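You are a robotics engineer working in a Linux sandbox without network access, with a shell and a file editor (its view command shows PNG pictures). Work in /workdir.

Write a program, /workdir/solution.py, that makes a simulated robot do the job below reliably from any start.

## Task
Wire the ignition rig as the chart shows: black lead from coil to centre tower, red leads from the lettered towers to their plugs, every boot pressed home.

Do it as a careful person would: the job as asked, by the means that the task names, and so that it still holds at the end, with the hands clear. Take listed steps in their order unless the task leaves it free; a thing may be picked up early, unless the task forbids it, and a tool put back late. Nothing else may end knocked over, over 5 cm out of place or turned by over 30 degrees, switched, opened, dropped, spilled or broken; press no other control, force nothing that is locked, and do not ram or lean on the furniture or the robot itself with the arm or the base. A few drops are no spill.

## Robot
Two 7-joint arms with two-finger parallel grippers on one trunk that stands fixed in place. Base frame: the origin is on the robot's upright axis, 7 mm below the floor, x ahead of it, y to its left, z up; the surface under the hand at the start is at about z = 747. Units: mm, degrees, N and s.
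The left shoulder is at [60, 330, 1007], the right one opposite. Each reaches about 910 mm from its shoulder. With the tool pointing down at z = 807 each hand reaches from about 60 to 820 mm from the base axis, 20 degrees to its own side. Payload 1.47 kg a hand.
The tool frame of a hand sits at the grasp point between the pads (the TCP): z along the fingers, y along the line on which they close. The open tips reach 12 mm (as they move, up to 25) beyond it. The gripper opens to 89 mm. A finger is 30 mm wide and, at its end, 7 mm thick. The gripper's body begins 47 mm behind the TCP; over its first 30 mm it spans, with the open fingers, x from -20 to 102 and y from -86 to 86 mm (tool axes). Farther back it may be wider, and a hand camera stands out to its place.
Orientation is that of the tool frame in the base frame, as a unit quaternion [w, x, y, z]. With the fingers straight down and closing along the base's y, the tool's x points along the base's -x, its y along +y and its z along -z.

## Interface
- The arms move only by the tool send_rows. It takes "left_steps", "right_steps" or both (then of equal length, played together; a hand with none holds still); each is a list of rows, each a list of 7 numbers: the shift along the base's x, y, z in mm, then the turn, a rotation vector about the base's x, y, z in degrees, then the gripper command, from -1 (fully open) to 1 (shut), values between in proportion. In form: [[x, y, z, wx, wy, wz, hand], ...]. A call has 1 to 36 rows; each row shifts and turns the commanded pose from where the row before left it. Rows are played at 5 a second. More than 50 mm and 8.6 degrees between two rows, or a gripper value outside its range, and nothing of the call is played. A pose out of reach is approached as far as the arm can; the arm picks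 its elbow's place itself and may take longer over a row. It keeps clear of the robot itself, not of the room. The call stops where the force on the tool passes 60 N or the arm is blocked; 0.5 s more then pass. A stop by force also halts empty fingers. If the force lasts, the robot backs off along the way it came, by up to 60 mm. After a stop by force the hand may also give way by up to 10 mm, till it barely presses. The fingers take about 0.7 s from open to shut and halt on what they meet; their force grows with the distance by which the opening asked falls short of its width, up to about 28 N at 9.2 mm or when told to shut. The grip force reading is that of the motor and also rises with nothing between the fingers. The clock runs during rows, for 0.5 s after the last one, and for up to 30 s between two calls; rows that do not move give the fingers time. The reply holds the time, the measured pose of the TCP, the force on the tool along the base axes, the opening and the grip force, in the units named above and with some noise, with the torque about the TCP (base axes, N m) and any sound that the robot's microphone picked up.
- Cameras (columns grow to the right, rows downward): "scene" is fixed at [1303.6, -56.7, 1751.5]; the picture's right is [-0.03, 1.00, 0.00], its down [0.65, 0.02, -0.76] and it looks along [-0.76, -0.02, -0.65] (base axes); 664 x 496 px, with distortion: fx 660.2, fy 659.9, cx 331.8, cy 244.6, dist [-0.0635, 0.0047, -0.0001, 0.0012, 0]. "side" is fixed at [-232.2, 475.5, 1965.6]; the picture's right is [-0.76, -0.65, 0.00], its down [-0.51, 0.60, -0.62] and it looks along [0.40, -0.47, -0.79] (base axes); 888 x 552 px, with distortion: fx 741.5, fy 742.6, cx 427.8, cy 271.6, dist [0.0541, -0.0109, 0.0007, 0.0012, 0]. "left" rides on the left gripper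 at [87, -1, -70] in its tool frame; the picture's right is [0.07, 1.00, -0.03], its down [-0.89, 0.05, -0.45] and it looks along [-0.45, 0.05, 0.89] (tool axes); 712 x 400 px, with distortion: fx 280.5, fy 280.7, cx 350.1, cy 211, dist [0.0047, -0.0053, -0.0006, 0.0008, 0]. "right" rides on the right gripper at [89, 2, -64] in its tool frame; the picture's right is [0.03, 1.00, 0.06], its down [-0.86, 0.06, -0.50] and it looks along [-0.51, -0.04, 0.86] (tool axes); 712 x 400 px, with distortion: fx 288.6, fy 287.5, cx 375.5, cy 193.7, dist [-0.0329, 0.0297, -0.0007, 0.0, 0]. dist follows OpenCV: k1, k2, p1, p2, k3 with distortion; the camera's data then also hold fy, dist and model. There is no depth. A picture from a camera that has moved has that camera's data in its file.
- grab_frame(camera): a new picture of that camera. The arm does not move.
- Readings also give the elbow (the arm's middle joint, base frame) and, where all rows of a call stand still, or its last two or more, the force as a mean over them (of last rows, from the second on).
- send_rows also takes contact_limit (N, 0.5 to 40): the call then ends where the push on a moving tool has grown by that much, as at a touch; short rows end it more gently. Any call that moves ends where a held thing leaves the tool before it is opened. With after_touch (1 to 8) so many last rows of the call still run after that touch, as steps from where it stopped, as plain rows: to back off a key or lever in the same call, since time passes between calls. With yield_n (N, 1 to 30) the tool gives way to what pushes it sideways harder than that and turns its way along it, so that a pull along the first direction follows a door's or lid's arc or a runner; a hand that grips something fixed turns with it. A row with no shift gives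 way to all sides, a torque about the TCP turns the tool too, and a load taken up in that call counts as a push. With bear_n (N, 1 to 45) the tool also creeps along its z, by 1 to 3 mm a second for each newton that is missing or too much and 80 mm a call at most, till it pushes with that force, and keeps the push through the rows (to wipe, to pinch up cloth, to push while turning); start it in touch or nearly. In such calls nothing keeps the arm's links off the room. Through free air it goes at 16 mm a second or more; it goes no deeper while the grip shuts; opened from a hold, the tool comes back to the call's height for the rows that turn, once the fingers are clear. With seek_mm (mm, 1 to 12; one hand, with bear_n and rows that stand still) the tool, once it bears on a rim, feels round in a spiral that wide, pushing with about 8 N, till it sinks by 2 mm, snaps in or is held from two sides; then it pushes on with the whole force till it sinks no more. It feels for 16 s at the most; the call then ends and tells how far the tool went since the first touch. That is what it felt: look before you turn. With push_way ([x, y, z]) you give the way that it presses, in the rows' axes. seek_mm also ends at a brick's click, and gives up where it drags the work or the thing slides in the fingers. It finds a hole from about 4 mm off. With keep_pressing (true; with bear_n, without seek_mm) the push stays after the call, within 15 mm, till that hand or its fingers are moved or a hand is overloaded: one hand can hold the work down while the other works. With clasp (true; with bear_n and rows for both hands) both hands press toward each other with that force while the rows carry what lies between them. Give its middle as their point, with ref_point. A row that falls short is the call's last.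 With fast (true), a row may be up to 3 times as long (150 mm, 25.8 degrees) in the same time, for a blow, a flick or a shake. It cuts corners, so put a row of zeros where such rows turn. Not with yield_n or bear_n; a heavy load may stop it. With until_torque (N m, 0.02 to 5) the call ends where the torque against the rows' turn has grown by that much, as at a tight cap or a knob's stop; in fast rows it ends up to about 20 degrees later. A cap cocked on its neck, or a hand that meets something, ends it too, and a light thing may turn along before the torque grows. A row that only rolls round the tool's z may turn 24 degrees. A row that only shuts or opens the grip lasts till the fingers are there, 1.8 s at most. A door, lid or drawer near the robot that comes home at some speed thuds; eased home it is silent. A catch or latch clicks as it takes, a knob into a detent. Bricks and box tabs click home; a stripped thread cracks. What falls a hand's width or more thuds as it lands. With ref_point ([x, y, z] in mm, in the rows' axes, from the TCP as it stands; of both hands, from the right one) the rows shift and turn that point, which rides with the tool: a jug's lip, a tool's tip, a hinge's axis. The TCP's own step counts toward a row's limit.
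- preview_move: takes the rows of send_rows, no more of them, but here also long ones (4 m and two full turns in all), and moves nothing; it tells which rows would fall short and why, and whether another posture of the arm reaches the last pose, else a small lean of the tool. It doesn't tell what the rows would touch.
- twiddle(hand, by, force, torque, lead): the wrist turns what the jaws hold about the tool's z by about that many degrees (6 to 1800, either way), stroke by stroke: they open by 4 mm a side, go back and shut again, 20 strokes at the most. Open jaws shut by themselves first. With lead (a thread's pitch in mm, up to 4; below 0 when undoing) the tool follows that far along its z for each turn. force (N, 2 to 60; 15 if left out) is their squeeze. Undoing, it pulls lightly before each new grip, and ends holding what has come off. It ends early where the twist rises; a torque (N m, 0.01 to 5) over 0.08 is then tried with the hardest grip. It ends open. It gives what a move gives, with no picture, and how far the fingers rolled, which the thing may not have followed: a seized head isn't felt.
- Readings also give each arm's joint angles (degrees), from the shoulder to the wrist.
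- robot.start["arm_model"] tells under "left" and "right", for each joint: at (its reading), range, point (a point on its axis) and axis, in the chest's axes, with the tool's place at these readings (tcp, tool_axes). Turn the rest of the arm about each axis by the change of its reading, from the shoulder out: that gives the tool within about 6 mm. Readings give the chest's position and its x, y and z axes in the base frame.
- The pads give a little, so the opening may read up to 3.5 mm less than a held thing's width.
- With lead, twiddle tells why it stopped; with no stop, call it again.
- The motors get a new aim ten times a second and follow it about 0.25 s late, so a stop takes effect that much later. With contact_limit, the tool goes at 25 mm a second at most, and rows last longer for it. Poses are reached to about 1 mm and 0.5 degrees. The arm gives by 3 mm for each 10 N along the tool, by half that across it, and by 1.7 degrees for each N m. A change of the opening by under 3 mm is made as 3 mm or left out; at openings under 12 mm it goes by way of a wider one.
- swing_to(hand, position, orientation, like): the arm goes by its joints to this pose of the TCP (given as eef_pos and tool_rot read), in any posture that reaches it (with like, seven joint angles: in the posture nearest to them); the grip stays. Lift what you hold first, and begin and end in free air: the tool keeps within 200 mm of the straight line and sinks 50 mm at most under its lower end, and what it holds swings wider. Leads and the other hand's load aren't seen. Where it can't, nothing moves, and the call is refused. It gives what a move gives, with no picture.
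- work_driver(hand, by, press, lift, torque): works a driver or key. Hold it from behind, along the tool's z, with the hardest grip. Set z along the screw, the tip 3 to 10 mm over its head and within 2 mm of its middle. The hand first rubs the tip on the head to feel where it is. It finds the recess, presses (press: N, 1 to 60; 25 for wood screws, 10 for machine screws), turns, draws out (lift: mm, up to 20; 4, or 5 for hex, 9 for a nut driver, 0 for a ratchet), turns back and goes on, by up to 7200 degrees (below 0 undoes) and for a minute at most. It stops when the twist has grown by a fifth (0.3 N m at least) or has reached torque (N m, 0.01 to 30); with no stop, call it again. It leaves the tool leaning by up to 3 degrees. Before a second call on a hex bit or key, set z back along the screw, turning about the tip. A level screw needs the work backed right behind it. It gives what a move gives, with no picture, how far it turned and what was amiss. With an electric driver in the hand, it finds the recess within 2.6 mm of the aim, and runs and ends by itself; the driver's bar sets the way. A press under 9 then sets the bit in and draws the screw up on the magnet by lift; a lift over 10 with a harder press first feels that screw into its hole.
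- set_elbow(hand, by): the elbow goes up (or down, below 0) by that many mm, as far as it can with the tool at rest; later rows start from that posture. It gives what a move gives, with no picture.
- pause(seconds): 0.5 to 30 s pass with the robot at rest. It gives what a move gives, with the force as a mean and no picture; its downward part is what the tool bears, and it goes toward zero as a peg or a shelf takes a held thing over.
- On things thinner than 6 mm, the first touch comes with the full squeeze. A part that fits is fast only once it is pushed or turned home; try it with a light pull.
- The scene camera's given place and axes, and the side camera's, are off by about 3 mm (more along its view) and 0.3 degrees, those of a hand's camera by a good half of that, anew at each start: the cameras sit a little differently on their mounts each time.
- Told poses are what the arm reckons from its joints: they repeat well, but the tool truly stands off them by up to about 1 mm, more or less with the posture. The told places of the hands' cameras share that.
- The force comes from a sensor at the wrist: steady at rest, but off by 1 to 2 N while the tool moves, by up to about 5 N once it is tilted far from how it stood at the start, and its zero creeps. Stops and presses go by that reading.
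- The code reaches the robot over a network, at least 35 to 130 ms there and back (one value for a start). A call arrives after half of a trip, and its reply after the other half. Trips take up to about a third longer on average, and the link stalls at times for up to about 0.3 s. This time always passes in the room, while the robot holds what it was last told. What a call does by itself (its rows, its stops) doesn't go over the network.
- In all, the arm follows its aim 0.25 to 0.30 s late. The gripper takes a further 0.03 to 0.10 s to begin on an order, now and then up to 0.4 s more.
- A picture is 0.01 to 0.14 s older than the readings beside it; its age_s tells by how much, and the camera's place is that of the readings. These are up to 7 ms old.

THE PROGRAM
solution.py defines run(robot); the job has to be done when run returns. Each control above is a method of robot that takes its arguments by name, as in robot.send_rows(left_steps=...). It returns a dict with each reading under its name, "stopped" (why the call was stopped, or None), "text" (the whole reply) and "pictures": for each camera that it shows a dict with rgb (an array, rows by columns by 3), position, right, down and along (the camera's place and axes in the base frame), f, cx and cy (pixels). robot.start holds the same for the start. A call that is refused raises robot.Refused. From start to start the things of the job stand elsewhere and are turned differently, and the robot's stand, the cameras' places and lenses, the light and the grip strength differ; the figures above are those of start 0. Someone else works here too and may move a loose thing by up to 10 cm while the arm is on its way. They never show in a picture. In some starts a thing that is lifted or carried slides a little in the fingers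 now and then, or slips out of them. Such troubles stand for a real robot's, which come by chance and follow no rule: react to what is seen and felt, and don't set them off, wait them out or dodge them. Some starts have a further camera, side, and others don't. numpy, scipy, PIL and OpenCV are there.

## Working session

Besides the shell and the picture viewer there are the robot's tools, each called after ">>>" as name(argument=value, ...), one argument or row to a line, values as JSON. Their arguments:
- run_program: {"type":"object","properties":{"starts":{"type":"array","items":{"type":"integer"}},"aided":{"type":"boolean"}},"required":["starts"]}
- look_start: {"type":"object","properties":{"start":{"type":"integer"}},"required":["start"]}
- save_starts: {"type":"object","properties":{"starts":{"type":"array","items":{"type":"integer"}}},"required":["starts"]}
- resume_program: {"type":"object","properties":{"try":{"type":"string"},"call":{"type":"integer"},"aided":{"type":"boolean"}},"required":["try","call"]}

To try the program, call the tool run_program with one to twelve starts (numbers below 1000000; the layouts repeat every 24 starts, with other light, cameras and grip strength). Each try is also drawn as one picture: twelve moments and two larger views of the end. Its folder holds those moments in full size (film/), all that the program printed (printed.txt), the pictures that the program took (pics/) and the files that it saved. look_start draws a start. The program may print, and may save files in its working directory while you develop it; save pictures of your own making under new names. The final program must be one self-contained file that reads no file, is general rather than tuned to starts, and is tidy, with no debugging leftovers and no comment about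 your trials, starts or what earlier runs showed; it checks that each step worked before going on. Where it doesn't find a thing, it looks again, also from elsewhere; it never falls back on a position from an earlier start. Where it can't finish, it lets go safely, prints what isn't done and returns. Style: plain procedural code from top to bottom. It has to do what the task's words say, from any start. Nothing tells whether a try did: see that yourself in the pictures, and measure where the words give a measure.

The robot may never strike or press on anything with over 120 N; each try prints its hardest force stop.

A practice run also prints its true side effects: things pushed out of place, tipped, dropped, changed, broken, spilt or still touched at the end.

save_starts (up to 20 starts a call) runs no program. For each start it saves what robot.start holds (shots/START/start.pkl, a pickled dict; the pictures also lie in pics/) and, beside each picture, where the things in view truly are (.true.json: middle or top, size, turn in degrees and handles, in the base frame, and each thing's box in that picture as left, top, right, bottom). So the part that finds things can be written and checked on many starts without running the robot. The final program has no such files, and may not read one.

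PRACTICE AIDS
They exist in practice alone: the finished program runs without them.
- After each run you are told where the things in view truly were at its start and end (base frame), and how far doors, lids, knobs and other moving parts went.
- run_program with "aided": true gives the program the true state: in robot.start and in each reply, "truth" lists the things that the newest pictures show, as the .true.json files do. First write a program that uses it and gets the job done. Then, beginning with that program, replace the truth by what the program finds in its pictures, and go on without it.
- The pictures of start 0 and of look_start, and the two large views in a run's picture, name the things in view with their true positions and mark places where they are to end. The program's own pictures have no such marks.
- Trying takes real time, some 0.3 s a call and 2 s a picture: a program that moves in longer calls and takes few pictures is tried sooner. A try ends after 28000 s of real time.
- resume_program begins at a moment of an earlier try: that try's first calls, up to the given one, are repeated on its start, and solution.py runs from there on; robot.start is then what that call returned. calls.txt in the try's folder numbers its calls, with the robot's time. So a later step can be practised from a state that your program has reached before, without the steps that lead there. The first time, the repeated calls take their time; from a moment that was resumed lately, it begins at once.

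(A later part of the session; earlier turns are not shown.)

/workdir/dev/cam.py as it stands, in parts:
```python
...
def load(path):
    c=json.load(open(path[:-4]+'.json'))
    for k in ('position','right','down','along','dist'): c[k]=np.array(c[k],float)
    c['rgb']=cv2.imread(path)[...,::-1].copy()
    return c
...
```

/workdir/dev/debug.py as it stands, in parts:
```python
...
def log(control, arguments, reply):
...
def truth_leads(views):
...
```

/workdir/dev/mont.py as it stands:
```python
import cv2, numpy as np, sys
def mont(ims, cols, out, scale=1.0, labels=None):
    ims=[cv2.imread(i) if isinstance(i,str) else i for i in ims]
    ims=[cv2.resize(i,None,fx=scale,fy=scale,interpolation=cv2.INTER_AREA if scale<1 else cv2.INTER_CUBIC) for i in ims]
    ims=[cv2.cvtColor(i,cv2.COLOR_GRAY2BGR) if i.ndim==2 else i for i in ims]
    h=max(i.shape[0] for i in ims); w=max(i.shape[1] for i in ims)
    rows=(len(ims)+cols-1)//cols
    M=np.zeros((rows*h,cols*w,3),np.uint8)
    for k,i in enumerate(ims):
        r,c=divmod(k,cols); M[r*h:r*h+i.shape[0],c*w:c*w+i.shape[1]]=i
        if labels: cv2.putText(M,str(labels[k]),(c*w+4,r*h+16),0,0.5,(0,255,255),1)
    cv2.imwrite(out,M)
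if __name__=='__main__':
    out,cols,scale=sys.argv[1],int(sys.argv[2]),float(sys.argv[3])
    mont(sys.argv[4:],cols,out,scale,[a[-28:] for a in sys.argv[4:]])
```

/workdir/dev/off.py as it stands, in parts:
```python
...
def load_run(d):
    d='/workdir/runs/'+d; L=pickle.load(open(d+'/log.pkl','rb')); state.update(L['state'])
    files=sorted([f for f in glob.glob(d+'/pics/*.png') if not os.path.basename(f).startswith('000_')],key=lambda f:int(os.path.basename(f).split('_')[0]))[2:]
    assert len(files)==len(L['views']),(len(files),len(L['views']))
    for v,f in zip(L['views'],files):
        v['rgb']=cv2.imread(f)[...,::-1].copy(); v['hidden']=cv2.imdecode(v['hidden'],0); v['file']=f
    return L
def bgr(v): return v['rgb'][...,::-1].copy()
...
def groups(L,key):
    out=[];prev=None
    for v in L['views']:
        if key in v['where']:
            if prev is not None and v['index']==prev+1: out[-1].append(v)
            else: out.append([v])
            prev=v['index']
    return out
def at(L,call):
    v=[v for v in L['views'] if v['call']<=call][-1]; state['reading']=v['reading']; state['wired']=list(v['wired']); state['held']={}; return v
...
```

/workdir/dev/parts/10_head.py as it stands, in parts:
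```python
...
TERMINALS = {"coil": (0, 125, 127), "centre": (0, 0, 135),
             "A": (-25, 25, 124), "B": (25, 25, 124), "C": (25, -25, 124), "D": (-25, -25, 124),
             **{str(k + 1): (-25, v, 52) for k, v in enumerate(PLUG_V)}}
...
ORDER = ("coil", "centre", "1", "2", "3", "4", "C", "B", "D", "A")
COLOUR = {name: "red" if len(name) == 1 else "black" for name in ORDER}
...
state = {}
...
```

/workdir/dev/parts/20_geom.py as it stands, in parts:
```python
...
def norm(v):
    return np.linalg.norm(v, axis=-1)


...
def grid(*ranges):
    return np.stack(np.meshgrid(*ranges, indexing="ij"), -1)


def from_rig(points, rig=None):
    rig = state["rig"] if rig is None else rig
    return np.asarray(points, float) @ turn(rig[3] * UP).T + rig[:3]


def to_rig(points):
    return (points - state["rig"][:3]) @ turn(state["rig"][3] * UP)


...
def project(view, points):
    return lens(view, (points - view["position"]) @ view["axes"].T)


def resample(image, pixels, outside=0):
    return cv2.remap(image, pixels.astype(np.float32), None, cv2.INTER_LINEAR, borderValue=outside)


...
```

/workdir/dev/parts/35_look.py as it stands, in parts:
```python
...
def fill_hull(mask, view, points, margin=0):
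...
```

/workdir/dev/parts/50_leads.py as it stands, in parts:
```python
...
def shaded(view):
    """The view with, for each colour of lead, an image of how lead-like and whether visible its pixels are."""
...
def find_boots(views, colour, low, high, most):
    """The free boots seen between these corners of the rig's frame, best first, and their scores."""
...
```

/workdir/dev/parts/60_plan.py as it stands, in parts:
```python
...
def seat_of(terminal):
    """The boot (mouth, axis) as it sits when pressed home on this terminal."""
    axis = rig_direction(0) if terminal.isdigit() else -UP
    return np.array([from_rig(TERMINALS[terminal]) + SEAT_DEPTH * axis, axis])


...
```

```bash
cd /workdir/dev && cat off.py show.py t18.py t14.py
```

```text
import glob,pickle,sys,time,os
sys.path.insert(0,'/workdir/dev')
for f in sorted(glob.glob('/workdir/dev/parts/*.py')): exec(compile(open(f).read(),f,'exec'))
from mont import mont
np.set_printoptions(precision=1,suppress=True,linewidth=200)
def oldview(h,c,r):
    v={k:c[k] for k in('rgb','f','fy','cx','cy','dist')}
    v.update(hand=h,told=(c['position'],np.array([c['right'],c['down'],c['along']])),hidden=np.zeros(c['rgb'].shape[:2],np.uint8))
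    return remounted(v,np.zeros(6))
def load_run(d):
    d='/workdir/runs/'+d; L=pickle.load(open(d+'/log.pkl','rb')); state.update(L['state'])
    files=sorted([f for f in glob.glob(d+'/pics/*.png') if not os.path.basename(f).startswith('000_')],key=lambda f:int(os.path.basename(f).split('_')[0]))[2:]
    assert len(files)==len(L['views']),(len(files),len(L['views']))
    for v,f in zip(L['views'],files):
        v['rgb']=cv2.imread(f)[...,::-1].copy(); v['hidden']=cv2.imdecode(v['hidden'],0); v['file']=f
    return L
def bgr(v): return v['rgb'][...,::-1].copy()
def note(*a): pass
_s=open('/workdir/dev/debug.py').read(); exec(_s[_s.index('def truth_leads'):_s.index('def nearest_truth')])
def groups(L,key):
    out=[];prev=None
    for v in L['views']:
        if key in v['where']:
            if prev is not None and v['index']==prev+1: out[-1].append(v)
            else: out.append([v])
            prev=v['index']
    return out
def at(L,call):
    v=[v for v in L['views'] if v['call']<=call][-1]; state['reading']=v['reading']; state['wired']=list(v['wired']); state['held']={}; return v
def notes(L,kind): return [(L['views'][n[1]-1]['call'],)+n[2:] for n in L['notes'] if n[0]==kind]
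from off import *
# show.py cols scale run call call ... [run call ...]; a call 'a-b' is a range
ims=[];lab=[]
for a in sys.argv[3:]:
    if '_' in a: L=load_run(a); d=a; continue
    lo,hi=map(int,(a.split('-')*2)[:2])
    for v in L['views']:
        if lo<=v['call']<=hi: ims.append(bgr(v)); lab.append(f"{d[4:]} {v['call']} {to_rig(v['position']).astype(int)}")
mont(ims,int(sys.argv[1]),'../v/a.png',float(sys.argv[2]),lab)
from off import *
np.set_printoptions(precision=2)
def ev(views,name):
    mouth,axis=seat_of(name); pts=mouth-np.arange(10,50,5)[:,None]*axis
    s=np.array([resample(v[COLOUR[name]][...,0].copy(),project(v,pts[None]),np.nan)[0] for v in views])
    h=np.array([resample(v['hidden'],project(v,pts[None]),1)[0] for v in views]); s[h>0]=np.nan
    return np.nanmean(np.nanmin(s,0))
import warnings; warnings.simplefilter('ignore')
print(ORDER)
for d in sys.argv[1:]:
    L=load_run(d); print(d)
    for g in groups(L,'survey'):
        state['wired']=g[0]['wired']; views=[shaded(v) for v in g]
        if len(g[0]['wired']) in (0,2,5,7,8,9,10): print('  ',*[f"{ev(views,n):.2f}{'*' if n in g[0]['wired'] else ' '}" for n in ORDER])
from off import *
def parked():
    state['reading']=dict(state['reading'])
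    for h in HANDS:
        p=np.array([330.,SIDE[h]*490,1070]); R=turn(SIDE[h]*30*UP)@turn(-12*LEFTWARD)@np.diag([1,-1,-1]); q=inverse(h,p,R,np.array([0.,0,0,110,0,80,0]))[0][0]
        state['reading'].update({h+'_eef_pos':p,h+'_tool_rot':np.roll(Rotation.from_matrix(R).as_quat(),1),h+'_joint angles':q})
if __name__=='__main__':
  L=load_run(sys.argv[1]); state['tried']=[]
  for g in groups(L,'survey'):
    if len(sys.argv)>2 and str(g[-1]['call']) not in sys.argv[2:]: continue
    g=g[-6:]; at(L,g[-1]['call']); parked(); views=[shaded(v) for v in g]; t=time.time()
    term=next((n for n in ORDER if n not in state['wired']),None)
    if not term: break
    ps=plan_red(views,term) if len(term)==1 else plan_black(['left'],views,term,(-420,-400,0),(60,400,100),0.5)
    for p in sorted(ps,key=lambda p:p['cost'])[:1 if len(sys.argv)<3 else 6]:
        print(g[-1]['call'],term,p['hand'],p['lean'],round(p['cost'],1),p['direct'],p['beyond'],to_rig(p['boot'][0]),p['joints'].astype(int),to_rig(resting_pose(p)[0]),round(time.time()-t,1))
```

```bash
cd /workdir/dev && cat > t19.py <<'E'
from off import *
L=load_run(sys.argv[1]); ims=[];lab=[]
for call in sys.argv[2:]:
    g=[g for g in groups(L,'survey') if g[0]['call']<=int(call)][-1][:6]
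    at(L,g[0]['call'])
    for v in g:
        im=bgr(v); c=project(v,from_rig((0,0,135)))
        S=4; M=np.array([[S,0,130-S*c[0]],[0,S,130-S*c[1]]],float); M[:,2]+=30
        im=cv2.warpAffine(im,M,(320,320))
        for name in g[0]['wired']:
            if name in 'ABCD':
                mouth,axis=seat_of(name)
                for p in project(v,mouth-np.arange(10,50,5)[:,None]*axis): cv2.circle(im,tuple((M@np.r_[p,1]).astype(int)),1,(0,255,0),-1)
        ims.append(im); lab.append(f"{v['call']} {to_rig(v['position']).astype(int)}")
mont(ims,6,'../v/a.png',0.8,lab)
E
python3 t19.py 012_start7 390 450; python3 -c "
from off import *
L=load_run('012_start7')
for g in groups(L,'survey'): print(g[0]['call'],g[-1]['call'],len(g),g[0]['wired'])"
```

```text
61 71 6 []
147 157 6 ['coil', 'centre']
191 201 6 ['coil', 'centre', '1']
237 247 6 ['coil', 'centre', '1', '2']
282 292 6 ['coil', 'centre', '1', '2', '3']
329 341 6 ['coil', 'centre', '1', '2', '3', '4']
387 399 6 ['coil', 'centre', '1', '2', '3', '4', 'C']
436 527 40 ['coil', 'centre', '1', '2', '3', '4', 'C', 'B']
```

View /workdir/v/a.png

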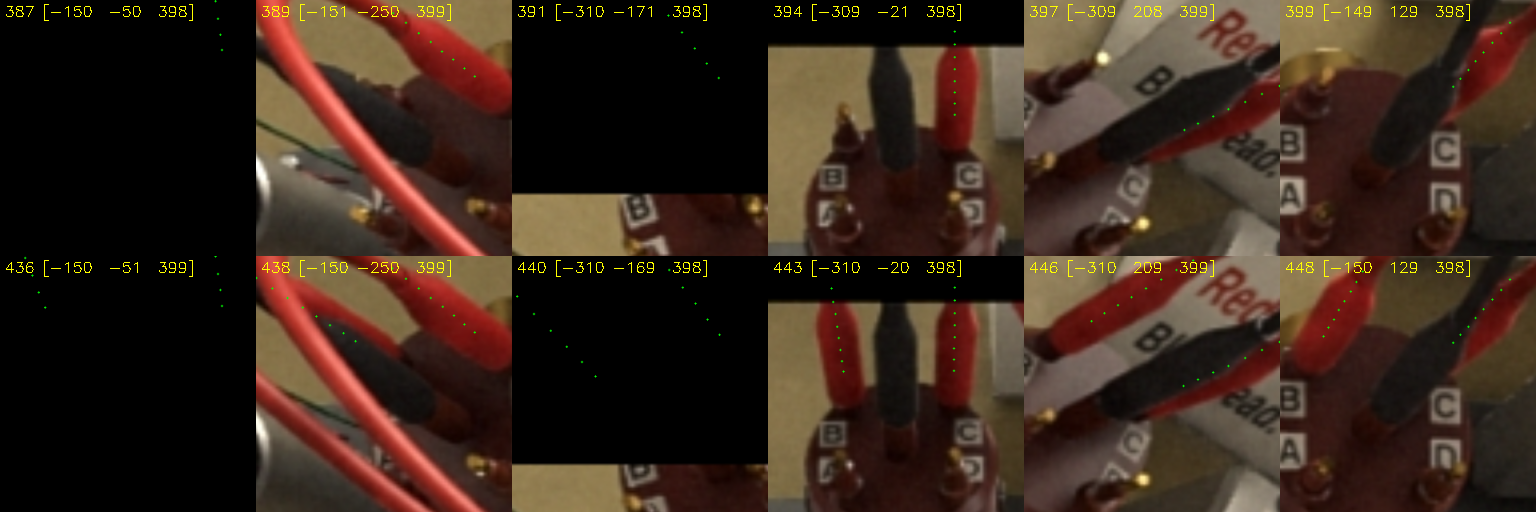

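```bash
cd /workdir/dev && cat >> off.py <<'E'
def surveys(L):
    out=[]
    for g in groups(L,'survey'):
        ends=sorted({n[1] for n in L['notes'] if n[0] in('seated','boots') and g[0]['index']<n[1]<=g[-1]['index']+1})
        a=g[0]['index']
        for e in ends:
            if e-a>2: out.append(L['views'][a:e])
            a=e
    return out
E
cat > t18.py <<'E'
from off import *
np.set_printoptions(precision=2)
def ev(views,name):
    mouth,axis=seat_of(name); pts=(mouth-np.arange(10,50,5)[:,None]*axis)[None]
    r=np.array([resample(v['red'],project(v,pts))[0,:,0] for v in views])
    b=np.array([resample(v['black'],project(v,pts))[0,:,0] for v in views])
    h=np.array([resample(v['hidden'],project(v,pts),1)[0] for v in views])>0
    m=np.where(h,1,np.maximum(r,b))
    own=r if COLOUR[name]=='red' else b
    h2=[]
    for v in views:
        mask=v['hidden'].copy()
        for n in state['wired']:
            if COLOUR[n]!=COLOUR[name] and not n.isdigit(): fill_hull(mask,v,from_rig(grid((-9,9),(-9,9),(-14,80)).reshape(-1,3)+TERMINALS[n]),1)
        h2.append(resample(mask,project(v,pts),1)[0])
    o=np.where(np.array(h2)>0,1,own)
    return np.minimum(m,1).min(0).mean(), o.min(0).mean()
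res={}
for d in sys.argv[1:]:
    L=load_run(d)
    for g in surveys(L):
        state['wired']=g[0]['wired']; views=[shaded(v) for v in g]
        tl=truth_leads(g)
        for n in ORDER:
            mouth,axis=seat_of(n)
            true=any(norm(l[2]-mouth+43*axis).min()<9 for l in tl)
            res.setdefault((n if len(n)>1 else 'plug' if n.isdigit() else 'tower',true),[]).append(ev(views,n)+(f"{d[4:]}:{g[-1]['call']}{n}",))
for k in sorted(res):
    for i in (0,1):
        s=sorted(res[k],key=lambda r:r[i]*(1 if k[1] else -1))
        print(k,len(s),i,[(round(float(r[i]),2),r[2]) for r in s[:4]])
E
python3 t18.py 012_start{0,13,21,3,5,7}
```

```text
('centre', False) 15 0 [(0.36, 'start13:434centre'), (0.32, 'start13:497centre'), (0.23, 'start13:543centre'), (0.21, 'start13:449centre')]
('centre', False) 15 1 [(0.36, 'start13:434centre'), (0.32, 'start13:497centre'), (0.23, 'start13:543centre'), (0.21, 'start13:449centre')]
('centre', True) 75 0 [(0.83, 'start3:413centre'), (0.83, 'start3:465centre'), (0.83, 'start3:504centre'), (0.84, 'start7:399centre')]
('centre', True) 75 1 [(0.19, 'start3:558centre'), (0.28, 'start5:536centre'), (0.29, 'start21:734centre'), (0.37, 'start5:446centre')]
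('coil', False) 9 0 [(0.23, 'start21:196coil'), (0.18, 'start3:79coil'), (0.17, 'start0:74coil'), (0.07, 'start21:74coil')]
('coil', False) 9 1 [(0.23, 'start21:196coil'), (0.18, 'start3:79coil'), (0.16, 'start0:74coil'), (0.07, 'start21:74coil')]
('coil', True) 81 0 [(0.68, 'start13:474coil'), (0.69, 'start13:543coil'), (0.72, 'start13:497coil'), (0.73, 'start13:434coil')]
('coil', True) 81 1 [(0.68, 'start13:474coil'), (0.69, 'start13:543coil'), (0.72, 'start13:497coil'), (0.73, 'start13:434coil')]
('plug', False) 109 0 [(0.74, 'start0:741'), (0.73, 'start0:5343'), (0.72, 'start13:741'), (0.72, 'start0:6353')]
('plug', False) 109 1 [(0.19, 'start21:742'), (0.12, 'start21:3742'), (0.11, 'start21:3272'), (0.08, 'start21:2402')]
('plug', True) 251 0 [(0.82, 'start0:5004'), (0.91, 'start0:4364'), (0.93, 'start3:6084'), (0.93, 'start3:5584')]
('plug', True) 251 1 [(0.82, 'start0:5004'), (0.91, 'start0:4364'), (0.93, 'start3:6084'), (0.93, 'start3:5584')]
('tower', False) 299 0 [(1.0, 'start0:290C'), (1.0, 'start0:651C'), (0.99, 'start0:635C'), (0.85, 'start0:699C')]
('tower', False) 299 1 [(1.0, 'start0:167C'), (1.0, 'start0:209C'), (1.0, 'start0:255C'), (1.0, 'start0:290C')]
('tower', True) 61 0 [(0.71, 'start7:399C'), (0.76, 'start7:488C'), (0.77, 'start7:527C'), (0.77, 'start7:448C')]
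('tower', True) 61 1 [(0.85, 'start3:710D'), (0.85, 'start3:660D'), (0.95, 'start7:459C'), (0.95, 'start5:536C')]
```

```bash
cd /workdir/dev && python3 show.py 3 0.7 012_start21 90-108 012_start13 400-412; grep -E '^(9[0-9]|10[0-9]) ' ../runs/012_start21/moves.txt | cut -c1-170;  grep -E '^(40[0-9]|41[0-2]) ' ../runs/012_start13/moves.txt | cut -c1-170
```

```text
90 t=125.5 swing_to left [  5.8 -20.7  -0.3 152.5  46.7  57.8  61.7] {} -> [368.7, 176.5, 912.5] F[0.2, -0.2, 0.1] w15.7 q[  5 -20   0 152  46  57  61]  
91 t=127.4 swing_to right [  1.4 -47.    1.5 144.1  -9.3  78.2  51.1] {} -> [328.9, -354.9, 1044.3] F[0.1, -0.3, 0.3] w88.8 q[  0 -47   2 144  -8  78  50]  
92 t=129.3 swing_to right [ 33.9 -42.3   5.3 145.9 -16.4  76.6 103.7] {} -> [311.7, -213.2, 1019.0] F[0.1, -0.4, 0.0] w88.8 q[ 31 -42   7 146 -15  76 102]  
93 t=131.1 swing_to right [ 61.9 -30.8   4.4 144.9 -29.2  67.9 154. ] {} -> [279.6, -80.6, 993.9] F[-0.2, -0.8, -0.4] w88.8 q[ 58 -30   7 145 -27  67 152]  
95 t=132.9 swing_to right [ 40.6 -10.6   0.  122.4  -6.4  73.3 115.4] {} -> [378.9, -88.7, 998.8] F[0.1, -0.3, 0.3] w88.8 q[ 38 -10   1 122  -5  73 114]  
97 t=134.6 swing_to left [ 10.2 -33.    3.7 163.5  52.7  41.   84.2] {} -> [365.4, 174.7, 912.4] F[0.3, 0.0, 0.1] w15.7 q[  9 -33   4 163  53  41  83]  
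98 t=136.2 swing_to right [ 61.9 -30.8   4.4 144.9 -29.2  67.9 154. ] {} -> [279.4, -81.8, 993.7] F[0.0, -0.7, -0.2] w88.8 q[ 58 -30   7 145 -27  67 152]  
100 t=138.0 swing_to right [ 40.6 -10.6   0.  122.4  -6.4  73.3 115.4] {} -> [378.5, -88.9, 998.2] F[0.2, -0.3, 0.1] w88.8 q[ 39 -10   0 122  -6  73 115]  
102 t=140.9 swing_to right [ 49.7 -18.2   1.1 140.7  -0.9  57.9 153.4] {} -> [291.4, -50.6, 935.7] F[0.1, -0.4, 0.2] w88.8 q[ 46 -18   4 140   0  57 153]  
103 t=141.8 swing_to right [ 49.7 -14.2   1.2 142.5  -0.9  53.8 153.5] {} -> [291.9, -50.7, 902.9] F[0.3, 0.0, 0.2] w88.8 q[ 46 -14   4 142   0  53 153]  
104 t=142.6 send_rows right [0. 0. 0. 0. 0. 0.] {} -> [291.8, -50.6, 902.9] F[0.1, -0.1, 0.1] w88.8 q[ 46 -14   4 142   0  53 153]  
106 t=144.6 send_rows right [ 87.4 -21.4   0.    0.    0.    0. ] {} -> [379.6, -72.4, 902.4] F[0.3, -0.4, 0.2] w88.8 q[ 40  -5   0 133  -2  53 143]  
108 t=147.4 swing_to left [  9.8 -24.6   1.3 151.6   9.6  48.6 101.4] {} -> [391.4, 243.9, 912.1] F[0.1, -0.4, -0.1] w15.7 q[  8 -24   2 151  10  48 100]  
109 t=149.0 swing_to left [ 13.4 -16.9   1.5 146.2 -31.   54.2 121. ] {} -> [422.8, 316.8, 912.7] F[-0.4, 0.0, 0.6] w15.7 q[ 12 -17   3 146 -30  53 120]  
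400 t=571.0 swing_to left [ 30.    2.7   0.6 104.2 -18.6  61.1  93.9] {} -> [557.8, 102.4, 1054.1] F[0.0, 0.0, -0.5] w88.9 q[ 28   2   2 104 -18  61  93]  
401 t=572.2 swing_to left [ 29.5  15.8   0.1 110.9 -19.4  50.3  96.9] {} -> [558.7, 101.8, 899.2] F[1.5, 0.4, 2.1] w88.9 q[ 27  15   1 110 -20  50  97]  
402 t=573.0 send_rows left [0. 0. 0. 0. 0. 0.] {} -> [558.4, 101.8, 898.7] F[0.9, 0.5, 2.2] w88.9 q[ 27  15   1 110 -20  50  97]  
404 t=575.0 send_rows left [-69.2  57.3  -5.9   0.    0.    0. ] {} -> [493.6, 149.7, 899.4] F[8.6, -12.5, 7.5] w89.1 q[ 26   0   1 130 -20  43  96]  
406 t=580.9 send_rows left [0. 0. 0. 0. 0. 0.] {} -> [498.5, 142.8, 908.0] F[17.2, -21.7, 12.9] w32.8 q[ 26   0   1 130 -20  42  96]  
407 t=583.4 swing_to left [ 41.7  23.    0.  123.7 -69.3  57.9 149. ] {} -> [524.7, 115.1, 839.5] F[5.8, -13.8, 31.8] w31.2 q[ 42  20   0 123 -71  58 150]  pop
408 t=585.6 send_rows left [  0.2  18.1 -57.    2.    3.5   1.6] {'contact_limit': 12} -> [520.3, 139.3, 795.4] F[1.4, -0.5, 2.2] w26.4 q[ 41  26   0 122 -69  57 149] sto
409 t=586.7 send_rows left [0. 0. 0. 0. 0. 0.] {} -> [518.1, 139.3, 797.9] F[-1.3, 0.3, 8.4] w0.0 q[ 41  26   0 122 -68  58 148]  
410 t=587.7 send_rows left [-6.3 -0.5 34.4  0.   0.   0. ] {} -> [514.2, 139.7, 816.1] F[0.8, -0.5, -0.2] w0.0 q[ 41  22   0 123 -67  58 146] stopped in row 3 (left hand)
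412 t=589.1 send_rows left [0. 0. 0. 0. 0. 0.] {} -> [514.3, 139.7, 816.2] F[0.8, -0.5, -0.3] w40.0 q[ 41  22   0 123 -67  58 146]  
```

View /workdir/v/a.png

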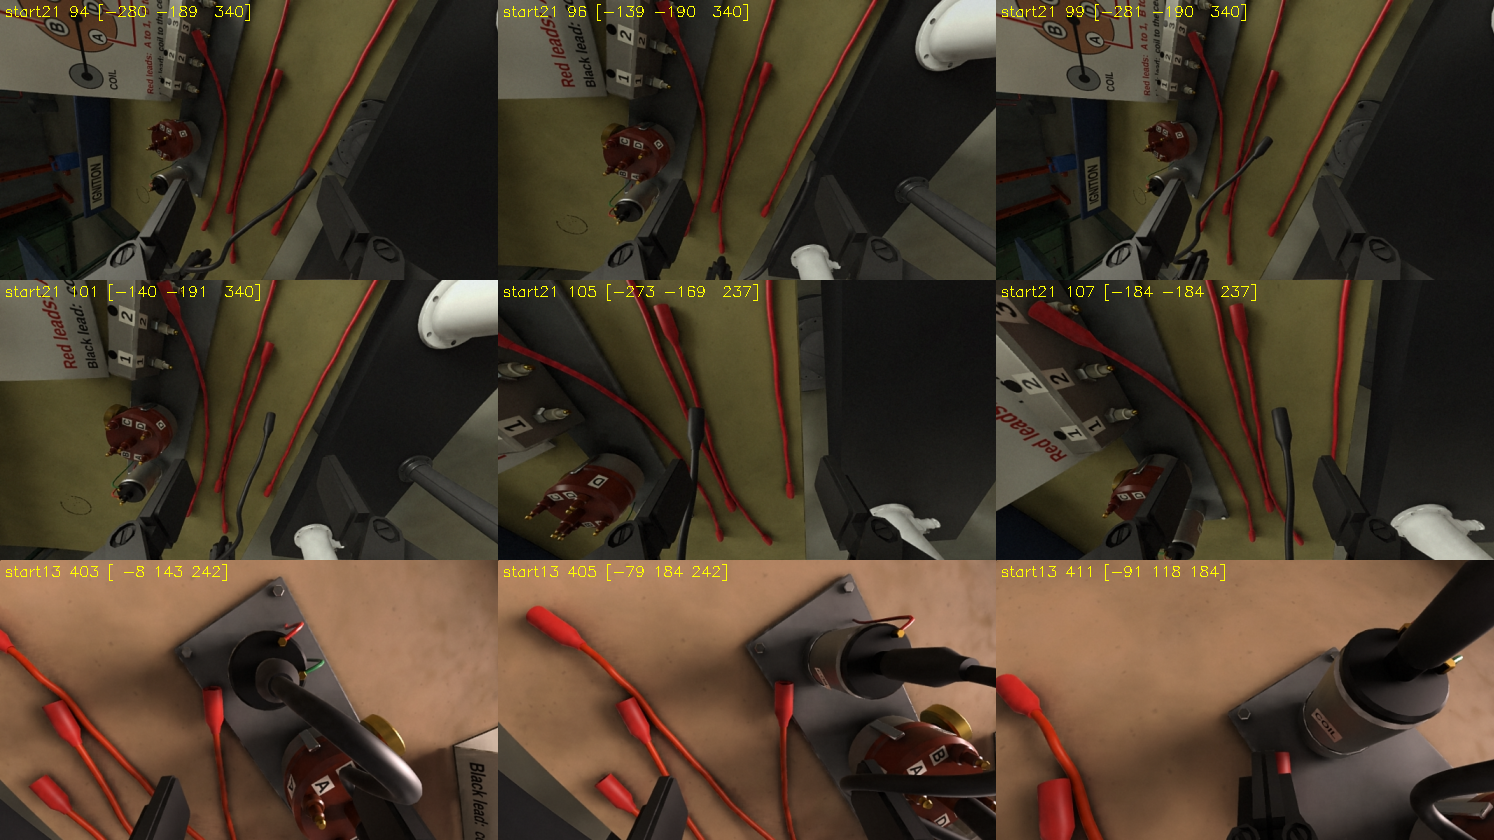

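```bash
cd /workdir && ls runs/012_start3/film | head -20; python3 -c "
import pickle
L=pickle.load(open('runs/012_start3/log.pkl','rb'))
for t in L['views'][-2]['truth']: print({k:v for k,v in t.items() if k!='box'})" | cut -c1-400 | head -6
```

```text
00_0s.png
01_38s.png
02_75s.png
03_113s.png
04_159s.png
05_224s.png
06_318s.png
07_450s.png
08_619s.png
09_729s.png
10_852s.png
11_964s.png
{'name': 'black ignition lead', 'centre': [566.0, 10.0, 958.0], 'corners': [[561.0, 75.0, 898.0], [551.0, -51.0, 906.0], [560.0, -50.0, 947.0], [561.0, 75.0, 898.0]], 'top_z': 999.0}
{'name': 'black lead boot', 'centre': [561.0, 74.0, 877.0], 'size': [18.0, 18.0, 46.0], 'yaw': -51.0, 'tilt': 1, 'foot_top_z': [854.0, 900.0]}
{'name': 'black lead boot', 'centre': [551.0, -51.0, 885.0], 'size': [18.0, 18.0, 46.0], 'yaw': -109.0, 'tilt': 2, 'foot_top_z': [862.0, 909.0]}
{'name': 'red ignition lead', 'centre': [452.0, -193.0, 890.0], 'corners': [[394.0, -275.0, 832.0], [469.0, -332.0, 793.0], [569.0, -79.0, 895.0], [547.0, -83.0, 939.0]], 'top_z': 959.0}
{'name': 'red lead boot', 'centre': [570.0, -78.0, 874.0], 'size': [18.0, 18.0, 46.0], 'yaw': 137.0, 'tilt': 7, 'foot_top_z': [850.0, 898.0]}
{'name': 'red lead boot', 'centre': [489.0, -335.0, 793.0], 'size': [18.0, 18.0, 46.0], 'yaw': -93.0, 'tilt': 88, 'foot_top_z': [780.0, 806.0]}
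```

View /workdir/runs/012_start3/film.png

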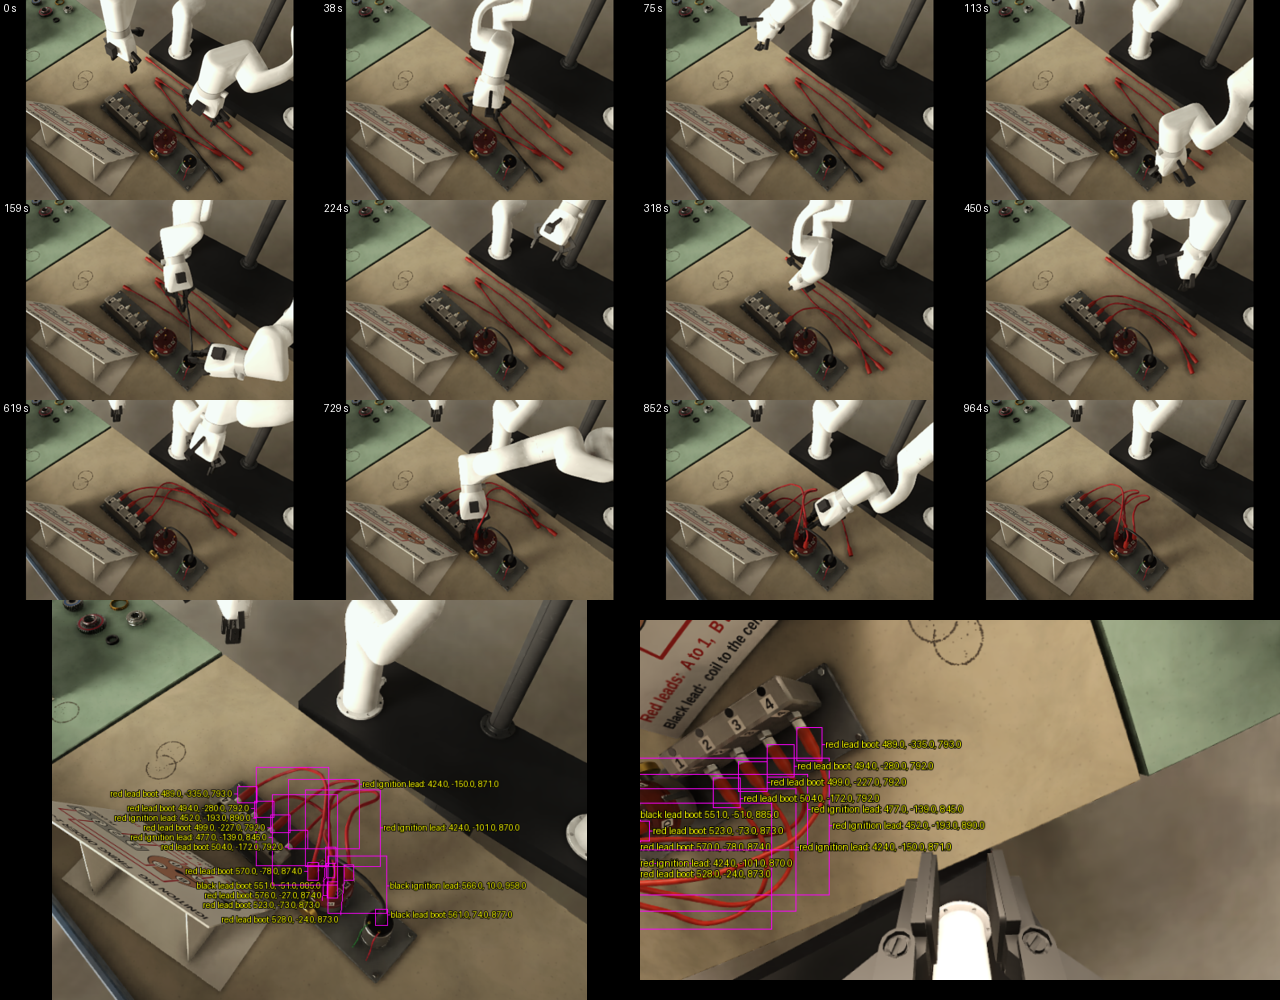

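```bash
cd /workdir/dev && cat > top.py <<'E'
from off import *
# top.py cols run call call ... : table mosaic (rig frame, u up, v left) of the survey ending at/before each call
ims=[];lab=[]
for a in sys.argv[2:]:
    if '_' in a: L=load_run(a); d=a; S=surveys(L); continue
    for g in (S if a=='all' else [[g for g in S if g[0]['call']<=int(a)][-1]]):
        pts=from_rig(grid(np.arange(90,-420,-2.),np.arange(450,-560,-2.),[8])[:,:,0])
        im=np.zeros(pts.shape[:2]+(3,),np.uint8); best=np.full(pts.shape[:2],1e9)
        for v in g:
            px=project(v,pts); dist=norm(pts-v['position'])+1e4*resample(v['hidden'],px,9)
            m=dist<best; im[m]=resample(bgr(v),px)[m]; best=np.minimum(best,dist)
        ims.append(np.uint8(np.clip(im*(150/np.percentile(im[...,2],70)),0,255))); lab.append(f"{d[9:]} {g[-1]['call']} {''.join(n for n in g[0]['wired'] if len(n)==1)}")
mont(ims,int(sys.argv[1]),'../v/a.png',min(1,3/int(sys.argv[1])),lab)
E
python3 top.py 3 012_start21 74 327 420 514 569 605 642 680 786
```

```text
(no output)
```

View /workdir/v/a.png

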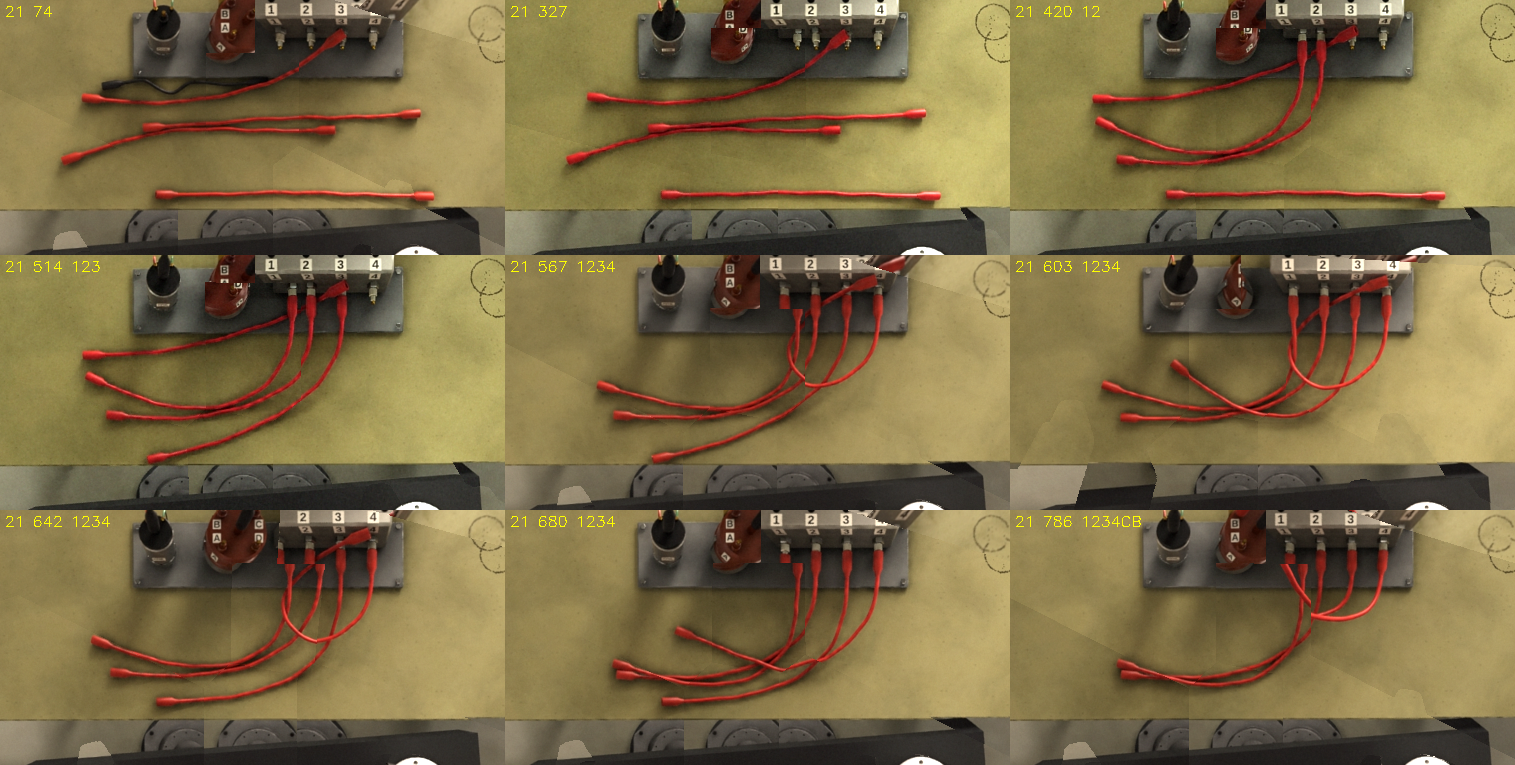

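```bash
cd /workdir/dev && python3 top.py 4 012_start13 165 215 311 399 012_start0 167 255 335 384 012_start3 328 465 012_start5 369 012_start7 341; cp ../v/a.png ../v/b.png; python3 - <<'E'
from off import *
ims=[];lab=[]
for d,lo,hi in (('012_start21',790,812),('012_start5',372,395),('012_start0',655,675)):
    L=load_run(d); vs=[v for v in L['views'] if lo<=v['call']<=hi and 'survey' not in v['where']][-4:]
    for v in vs:
        c=project(v,v['tool'][0]) if 'close' not in v['where'] else np.array([356,200])
        M=np.array([[2,0,190-2*c[0]],[0,2,170-2*c[1]]],float); ims.append(cv2.warpAffine(bgr(v),M,(380,260))); lab.append(f"{d[9:]} {v['call']}")
mont(ims,4,'../v/a.png',1,lab)
E
grep -E '^(79[3-9]|80[0-9]|81[0-2]) ' ../runs/012_start21/moves.txt | cut -c1-150
```

```text
794 t=1104.2 send_rows left [0. 0. 0. 0. 0. 0.] {} -> [282.2, 215.1, 830.6] F[-0.2, 0.1, 0.3] w26.9 q[ 42 -11   5 155 -27  61 145]  
795 t=1105.2 swing_to left [ 39.7  -1.1   0.  151.9 -38.   55.5 149. ] {} -> [330.5, 233.1, 801.3] F[-0.3, 0.0, 0.5] w26.9 q[ 37  -1   2 151 -38  55 1
796 t=1107.3 send_rows left [  0.3   0.6 -34.8  -0.1   0.1  -0.1] {'contact_limit': 12} -> [331.7, 231.4, 780.3] F[-1.1, -1.1, 2.9] w26.9 q[ 36   3   
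798 t=1108.2 send_rows left [ 0.   0.1 -5.   0.   0.   0. ] {} -> [332.9, 231.1, 778.8] F[0.8, -1.0, 11.5] w27.2 q[ 36   3   2 151 -40  51 152]  
799 t=1110.3 send_rows left [0. 0. 0. 0. 0. 0.] {} -> [332.5, 231.3, 780.1] F[-0.3, 0.3, 0.5] w51.5 q[ 36   3   2 151 -40  52 152]  
800 t=1111.2 send_rows left [-1.8  2.  11.4  0.1  0.5  0.1] {} -> [328.7, 235.7, 786.4] F[-0.4, 0.1, 0.2] w51.5 q[ 36   1   2 152 -39  53 150]  
801 t=1112.2 send_rows left [0. 0. 0. 0. 0. 0.] {} -> [328.6, 235.8, 786.3] F[-0.6, 0.2, 0.3] w26.9 q[ 36   1   2 152 -39  53 150]  
802 t=1113.7 send_rows left [  2.2  -2.1 -19.8  -0.   -0.4   0.1] {'contact_limit': 12} -> [332.2, 232.0, 779.6] F[-1.2, -0.6, 2.4] w26.9 q[ 36   3   
804 t=1114.7 send_rows left [ 0.   0.1 -5.   0.   0.   0. ] {} -> [332.7, 230.3, 776.8] F[-0.4, -2.0, 6.6] w27.2 q[ 36   3   2 151 -41  51 152]  
805 t=1116.6 send_rows left [0. 0. 0. 0. 0. 0.] {} -> [332.3, 230.6, 777.2] F[-0.5, 0.3, 0.4] w52.0 q[ 36   3   2 151 -41  51 152]  
806 t=1117.4 send_rows left [-1.6  2.7 14.3  0.3  0.5  0.2] {} -> [330.4, 235.1, 788.5] F[-0.4, 0.5, 0.4] w52.0 q[ 36   1   2 151 -38  53 150]  
807 t=1118.6 send_rows left [0. 0. 0. 0. 0. 0.] {} -> [330.5, 235.0, 788.5] F[-0.4, 0.3, 0.6] w26.9 q[ 36   1   2 151 -38  53 150]  
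808 t=1120.3 send_rows left [  0.3  -1.3 -22.    0.   -0.5  -0.3] {'contact_limit': 12} -> [331.7, 233.4, 777.1] F[-0.4, 0.8, 0.7] w26.9 q[ 36   4   2
809 t=1121.7 send_rows left [0. 0. 0. 0. 0. 0.] {} -> [331.2, 233.4, 781.8] F[-2.6, 1.6, 14.8] w0.0 q[ 36   3   2 151 -40  53 152]  
810 t=1122.9 send_rows left [-0.  -0.5 35.   0.   0.   0. ] {} -> [330.8, 233.6, 802.0] F[-0.5, 0.5, 0.5] w0.0 q[ 36  -1   3 151 -38  55 149] stopped 
812 t=1124.2 send_rows left [0. 0. 0. 0. 0. 0.] {} -> [330.7, 233.6, 802.1] F[-0.4, 0.5, 0.4] w40.0 q[ 36  -1   3 151 -38  55 149]  
```

View /workdir/v/b.png

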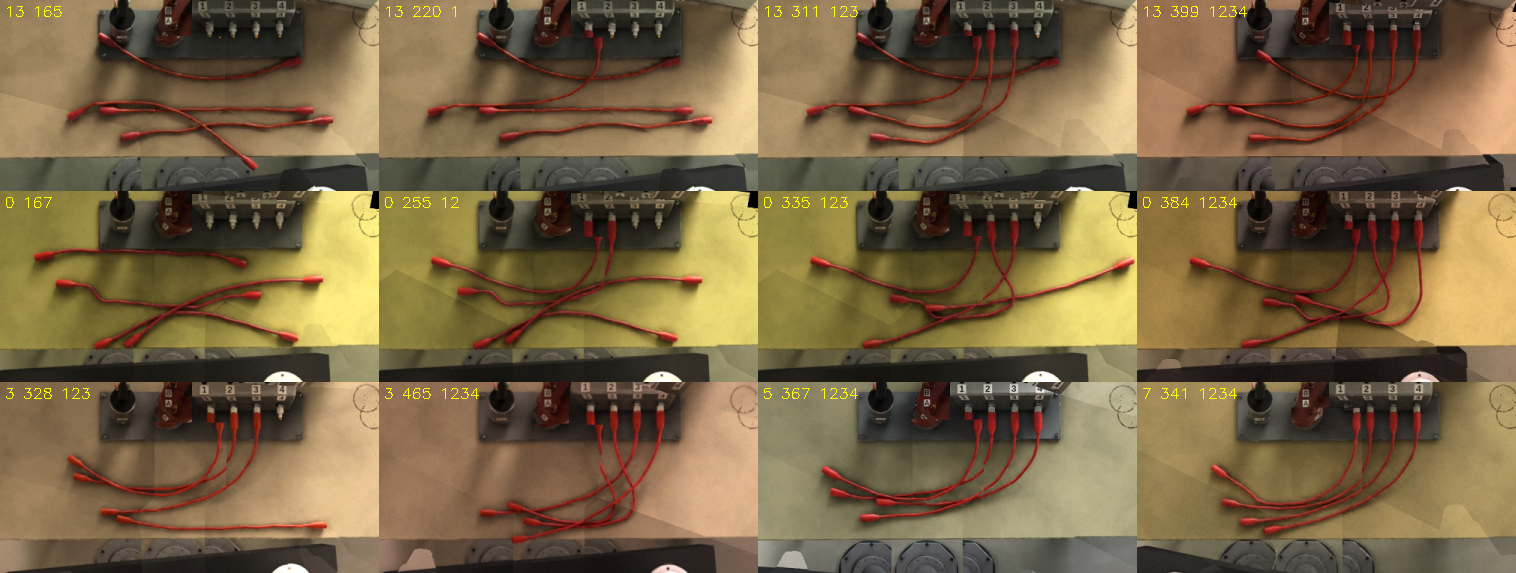

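View /workdir/v/a.png

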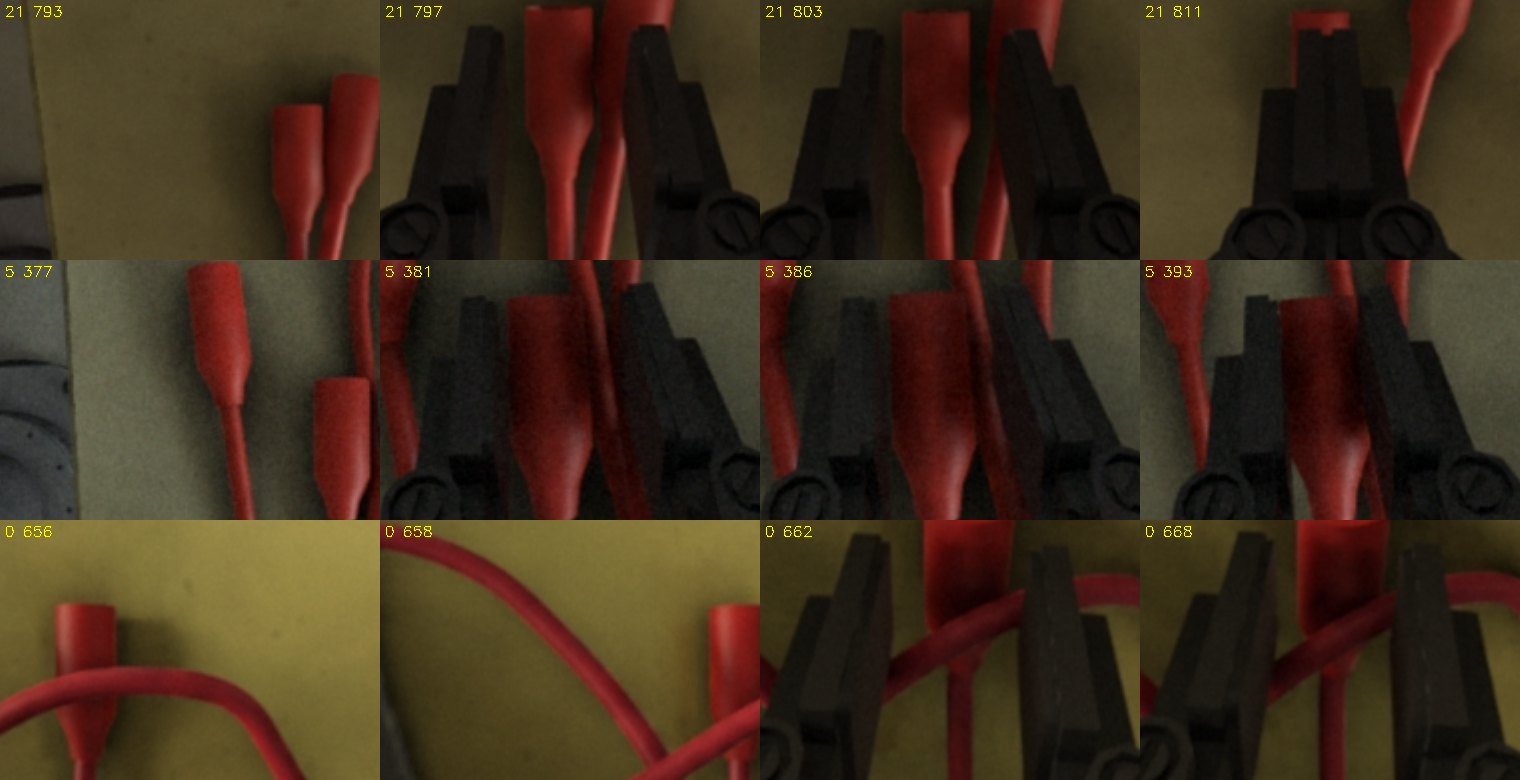

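```bash
cd /workdir/dev && cat > t20.py <<'E'
from off import *
np.set_printoptions(precision=2)
out=[]
for d in sys.argv[2:]:
    L=load_run(d)
    for g in surveys(L):
        w=g[0]['wired']
        if len(w)<2 or g[-1]['call']>{'012_start0':440,'012_start13':400,'012_start5':370,'012_start7':400,'012_start21':790}.get(d,999): continue
        at(L,g[0]['call']); views=[shaded(v) for v in g]; tl=[l for l in truth_leads(g) if l[0]=='red' and all(norm(l[1][0]-seat_of(n)[0])>15 for n in w)]
        boots,scores=find_boots(views,"red",(-480,-540,-10),(80,480,130),20)
        T=np.array([l[1] for l in tl]).reshape(-1,2,3)
        true=np.array([bool(len(T)) and norm(T[:,0]-b[0]).min()<9 for b in boots])
        missed=[to_rig(t[0]).astype(int).tolist() for t in T if norm(boots[:,0]-t[0]).min()>9]
        out.append((d,g[-1]['call'],boots,scores,true,missed))
pickle.dump(out,open(sys.argv[1],'wb'))
E
python3 t20.py /tmp/a.pkl 012_start{0,13,21} & python3 t20.py /tmp/b.pkl 012_start{3,5,7}; wait
python3 - <<'E'
import pickle,numpy as np
o=pickle.load(open('/tmp/a.pkl','rb'))+pickle.load(open('/tmp/b.pkl','rb'))
t=np.concatenate([s[m] for _,_,_,s,m,_ in o]); f=np.concatenate([s[~m] for _,_,_,s,m,_ in o])
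b=np.arange(0.3,0.96,0.05); print(len(o),b.round(2)); print(np.histogram(t,b)[0]); print(np.histogram(f,b)[0])
print([(d[9:],c,m) for d,c,_,_,_,m in o if m])
E
grep -E '^(42[7-9]|43[0-1]) ' ../runs/012_start21/moves.txt | cut -c1-260;  grep -E '^(37[4-7]) ' ../runs/012_start3/moves.txt | cut -c1-260; grep -ih refus ../runs/012_start*/calls.txt | cut -c1-300 | head -3; python3 -c "
import pickle;print(pickle.load(open('../runs/012_start3/log.pkl','rb'))['state']['model']['left']['range'])"
```

```text
47 [0.3  0.35 0.4  0.45 0.5  0.55 0.6  0.65 0.7  0.75 0.8  0.85 0.9  0.95]
[ 0  0  0  5  9 12 19 22 31 53 77  2  0]
[29 27 32 27 27  7  1  4  0  0  0  0  0]
[('0', 290, [[-133, -570, 13], [-273, -39, 16]]), ('0', 335, [[-221, 2, 17]]), ('21', 374, [[-2, -234, 68]]), ('21', 420, [[0, -242, 73]]), ('21', 467, [[0, -242, 73]]), ('21', 514, [[0, -242, 74]]), ('21', 567, [[6, -284, 79]]), ('21', 603, [[6, -284, 79]]), ('21', 642, [[6, -283, 79]]), ('5', 268, [[-230, 86, 10]])]
428 t=592.9 send_rows right [0. 0. 0. 0. 0. 0.] {} -> [319.3, -284.3, 842.7] F[0.0, -1.1, 0.8] w26.4 q[ 37   0  -1 145 -31  75 144]  
429 t=594.3 swing_to right [ 12.9 -23.5  -3.5 170.3 -21.   54.7 117.6] {} -> [238.3, -351.5, 798.7] F[0.1, -0.5, 0.9] w26.4 q[ 11 -23  -1 170 -20  54 117]  
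430 t=596.5 send_rows right [ -8.7   0.5 -33.2   0.2  -0.3  -0.1] {'contact_limit': 12} -> [232.7, -350.7, 769.4] F[2.1, -1.1, 8.0] w26.4 q[ 10 -17  -1 172 -23  45 120]  
374 t=513.9 send_rows right [0. 0. 0. 0. 0. 0.] {} -> [290.3, -451.8, 900.4] F[-0.1, -0.3, -0.2] w26.9 q[-31 -27   4 152   0  66  62]  
375 t=515.2 swing_to right [-14.3 -16.7  -0.8 164.2 -13.8  54.3  88.2] {} -> [241.9, -416.0, 800.4] F[0.0, -0.2, -0.2] w26.9 q[-14 -17   0 164 -13  54  87]  
376 t=517.4 send_rows right [-13.4  -1.  -32.2  -0.1   0.1   0.1] {'contact_limit': 12} -> [232.9, -417.5, 771.5] F[3.9, 1.4, 6.8] w27.6 q[-16 -12   0 167 -15  46  89]  
[[-175.0, 175.0], [-116.0, 118.0], [-175.0, 175.0], [-3.0, 181.0], [-175.0, 175.0], [-95.0, 178.0], [-175.0, 175.0]]
```

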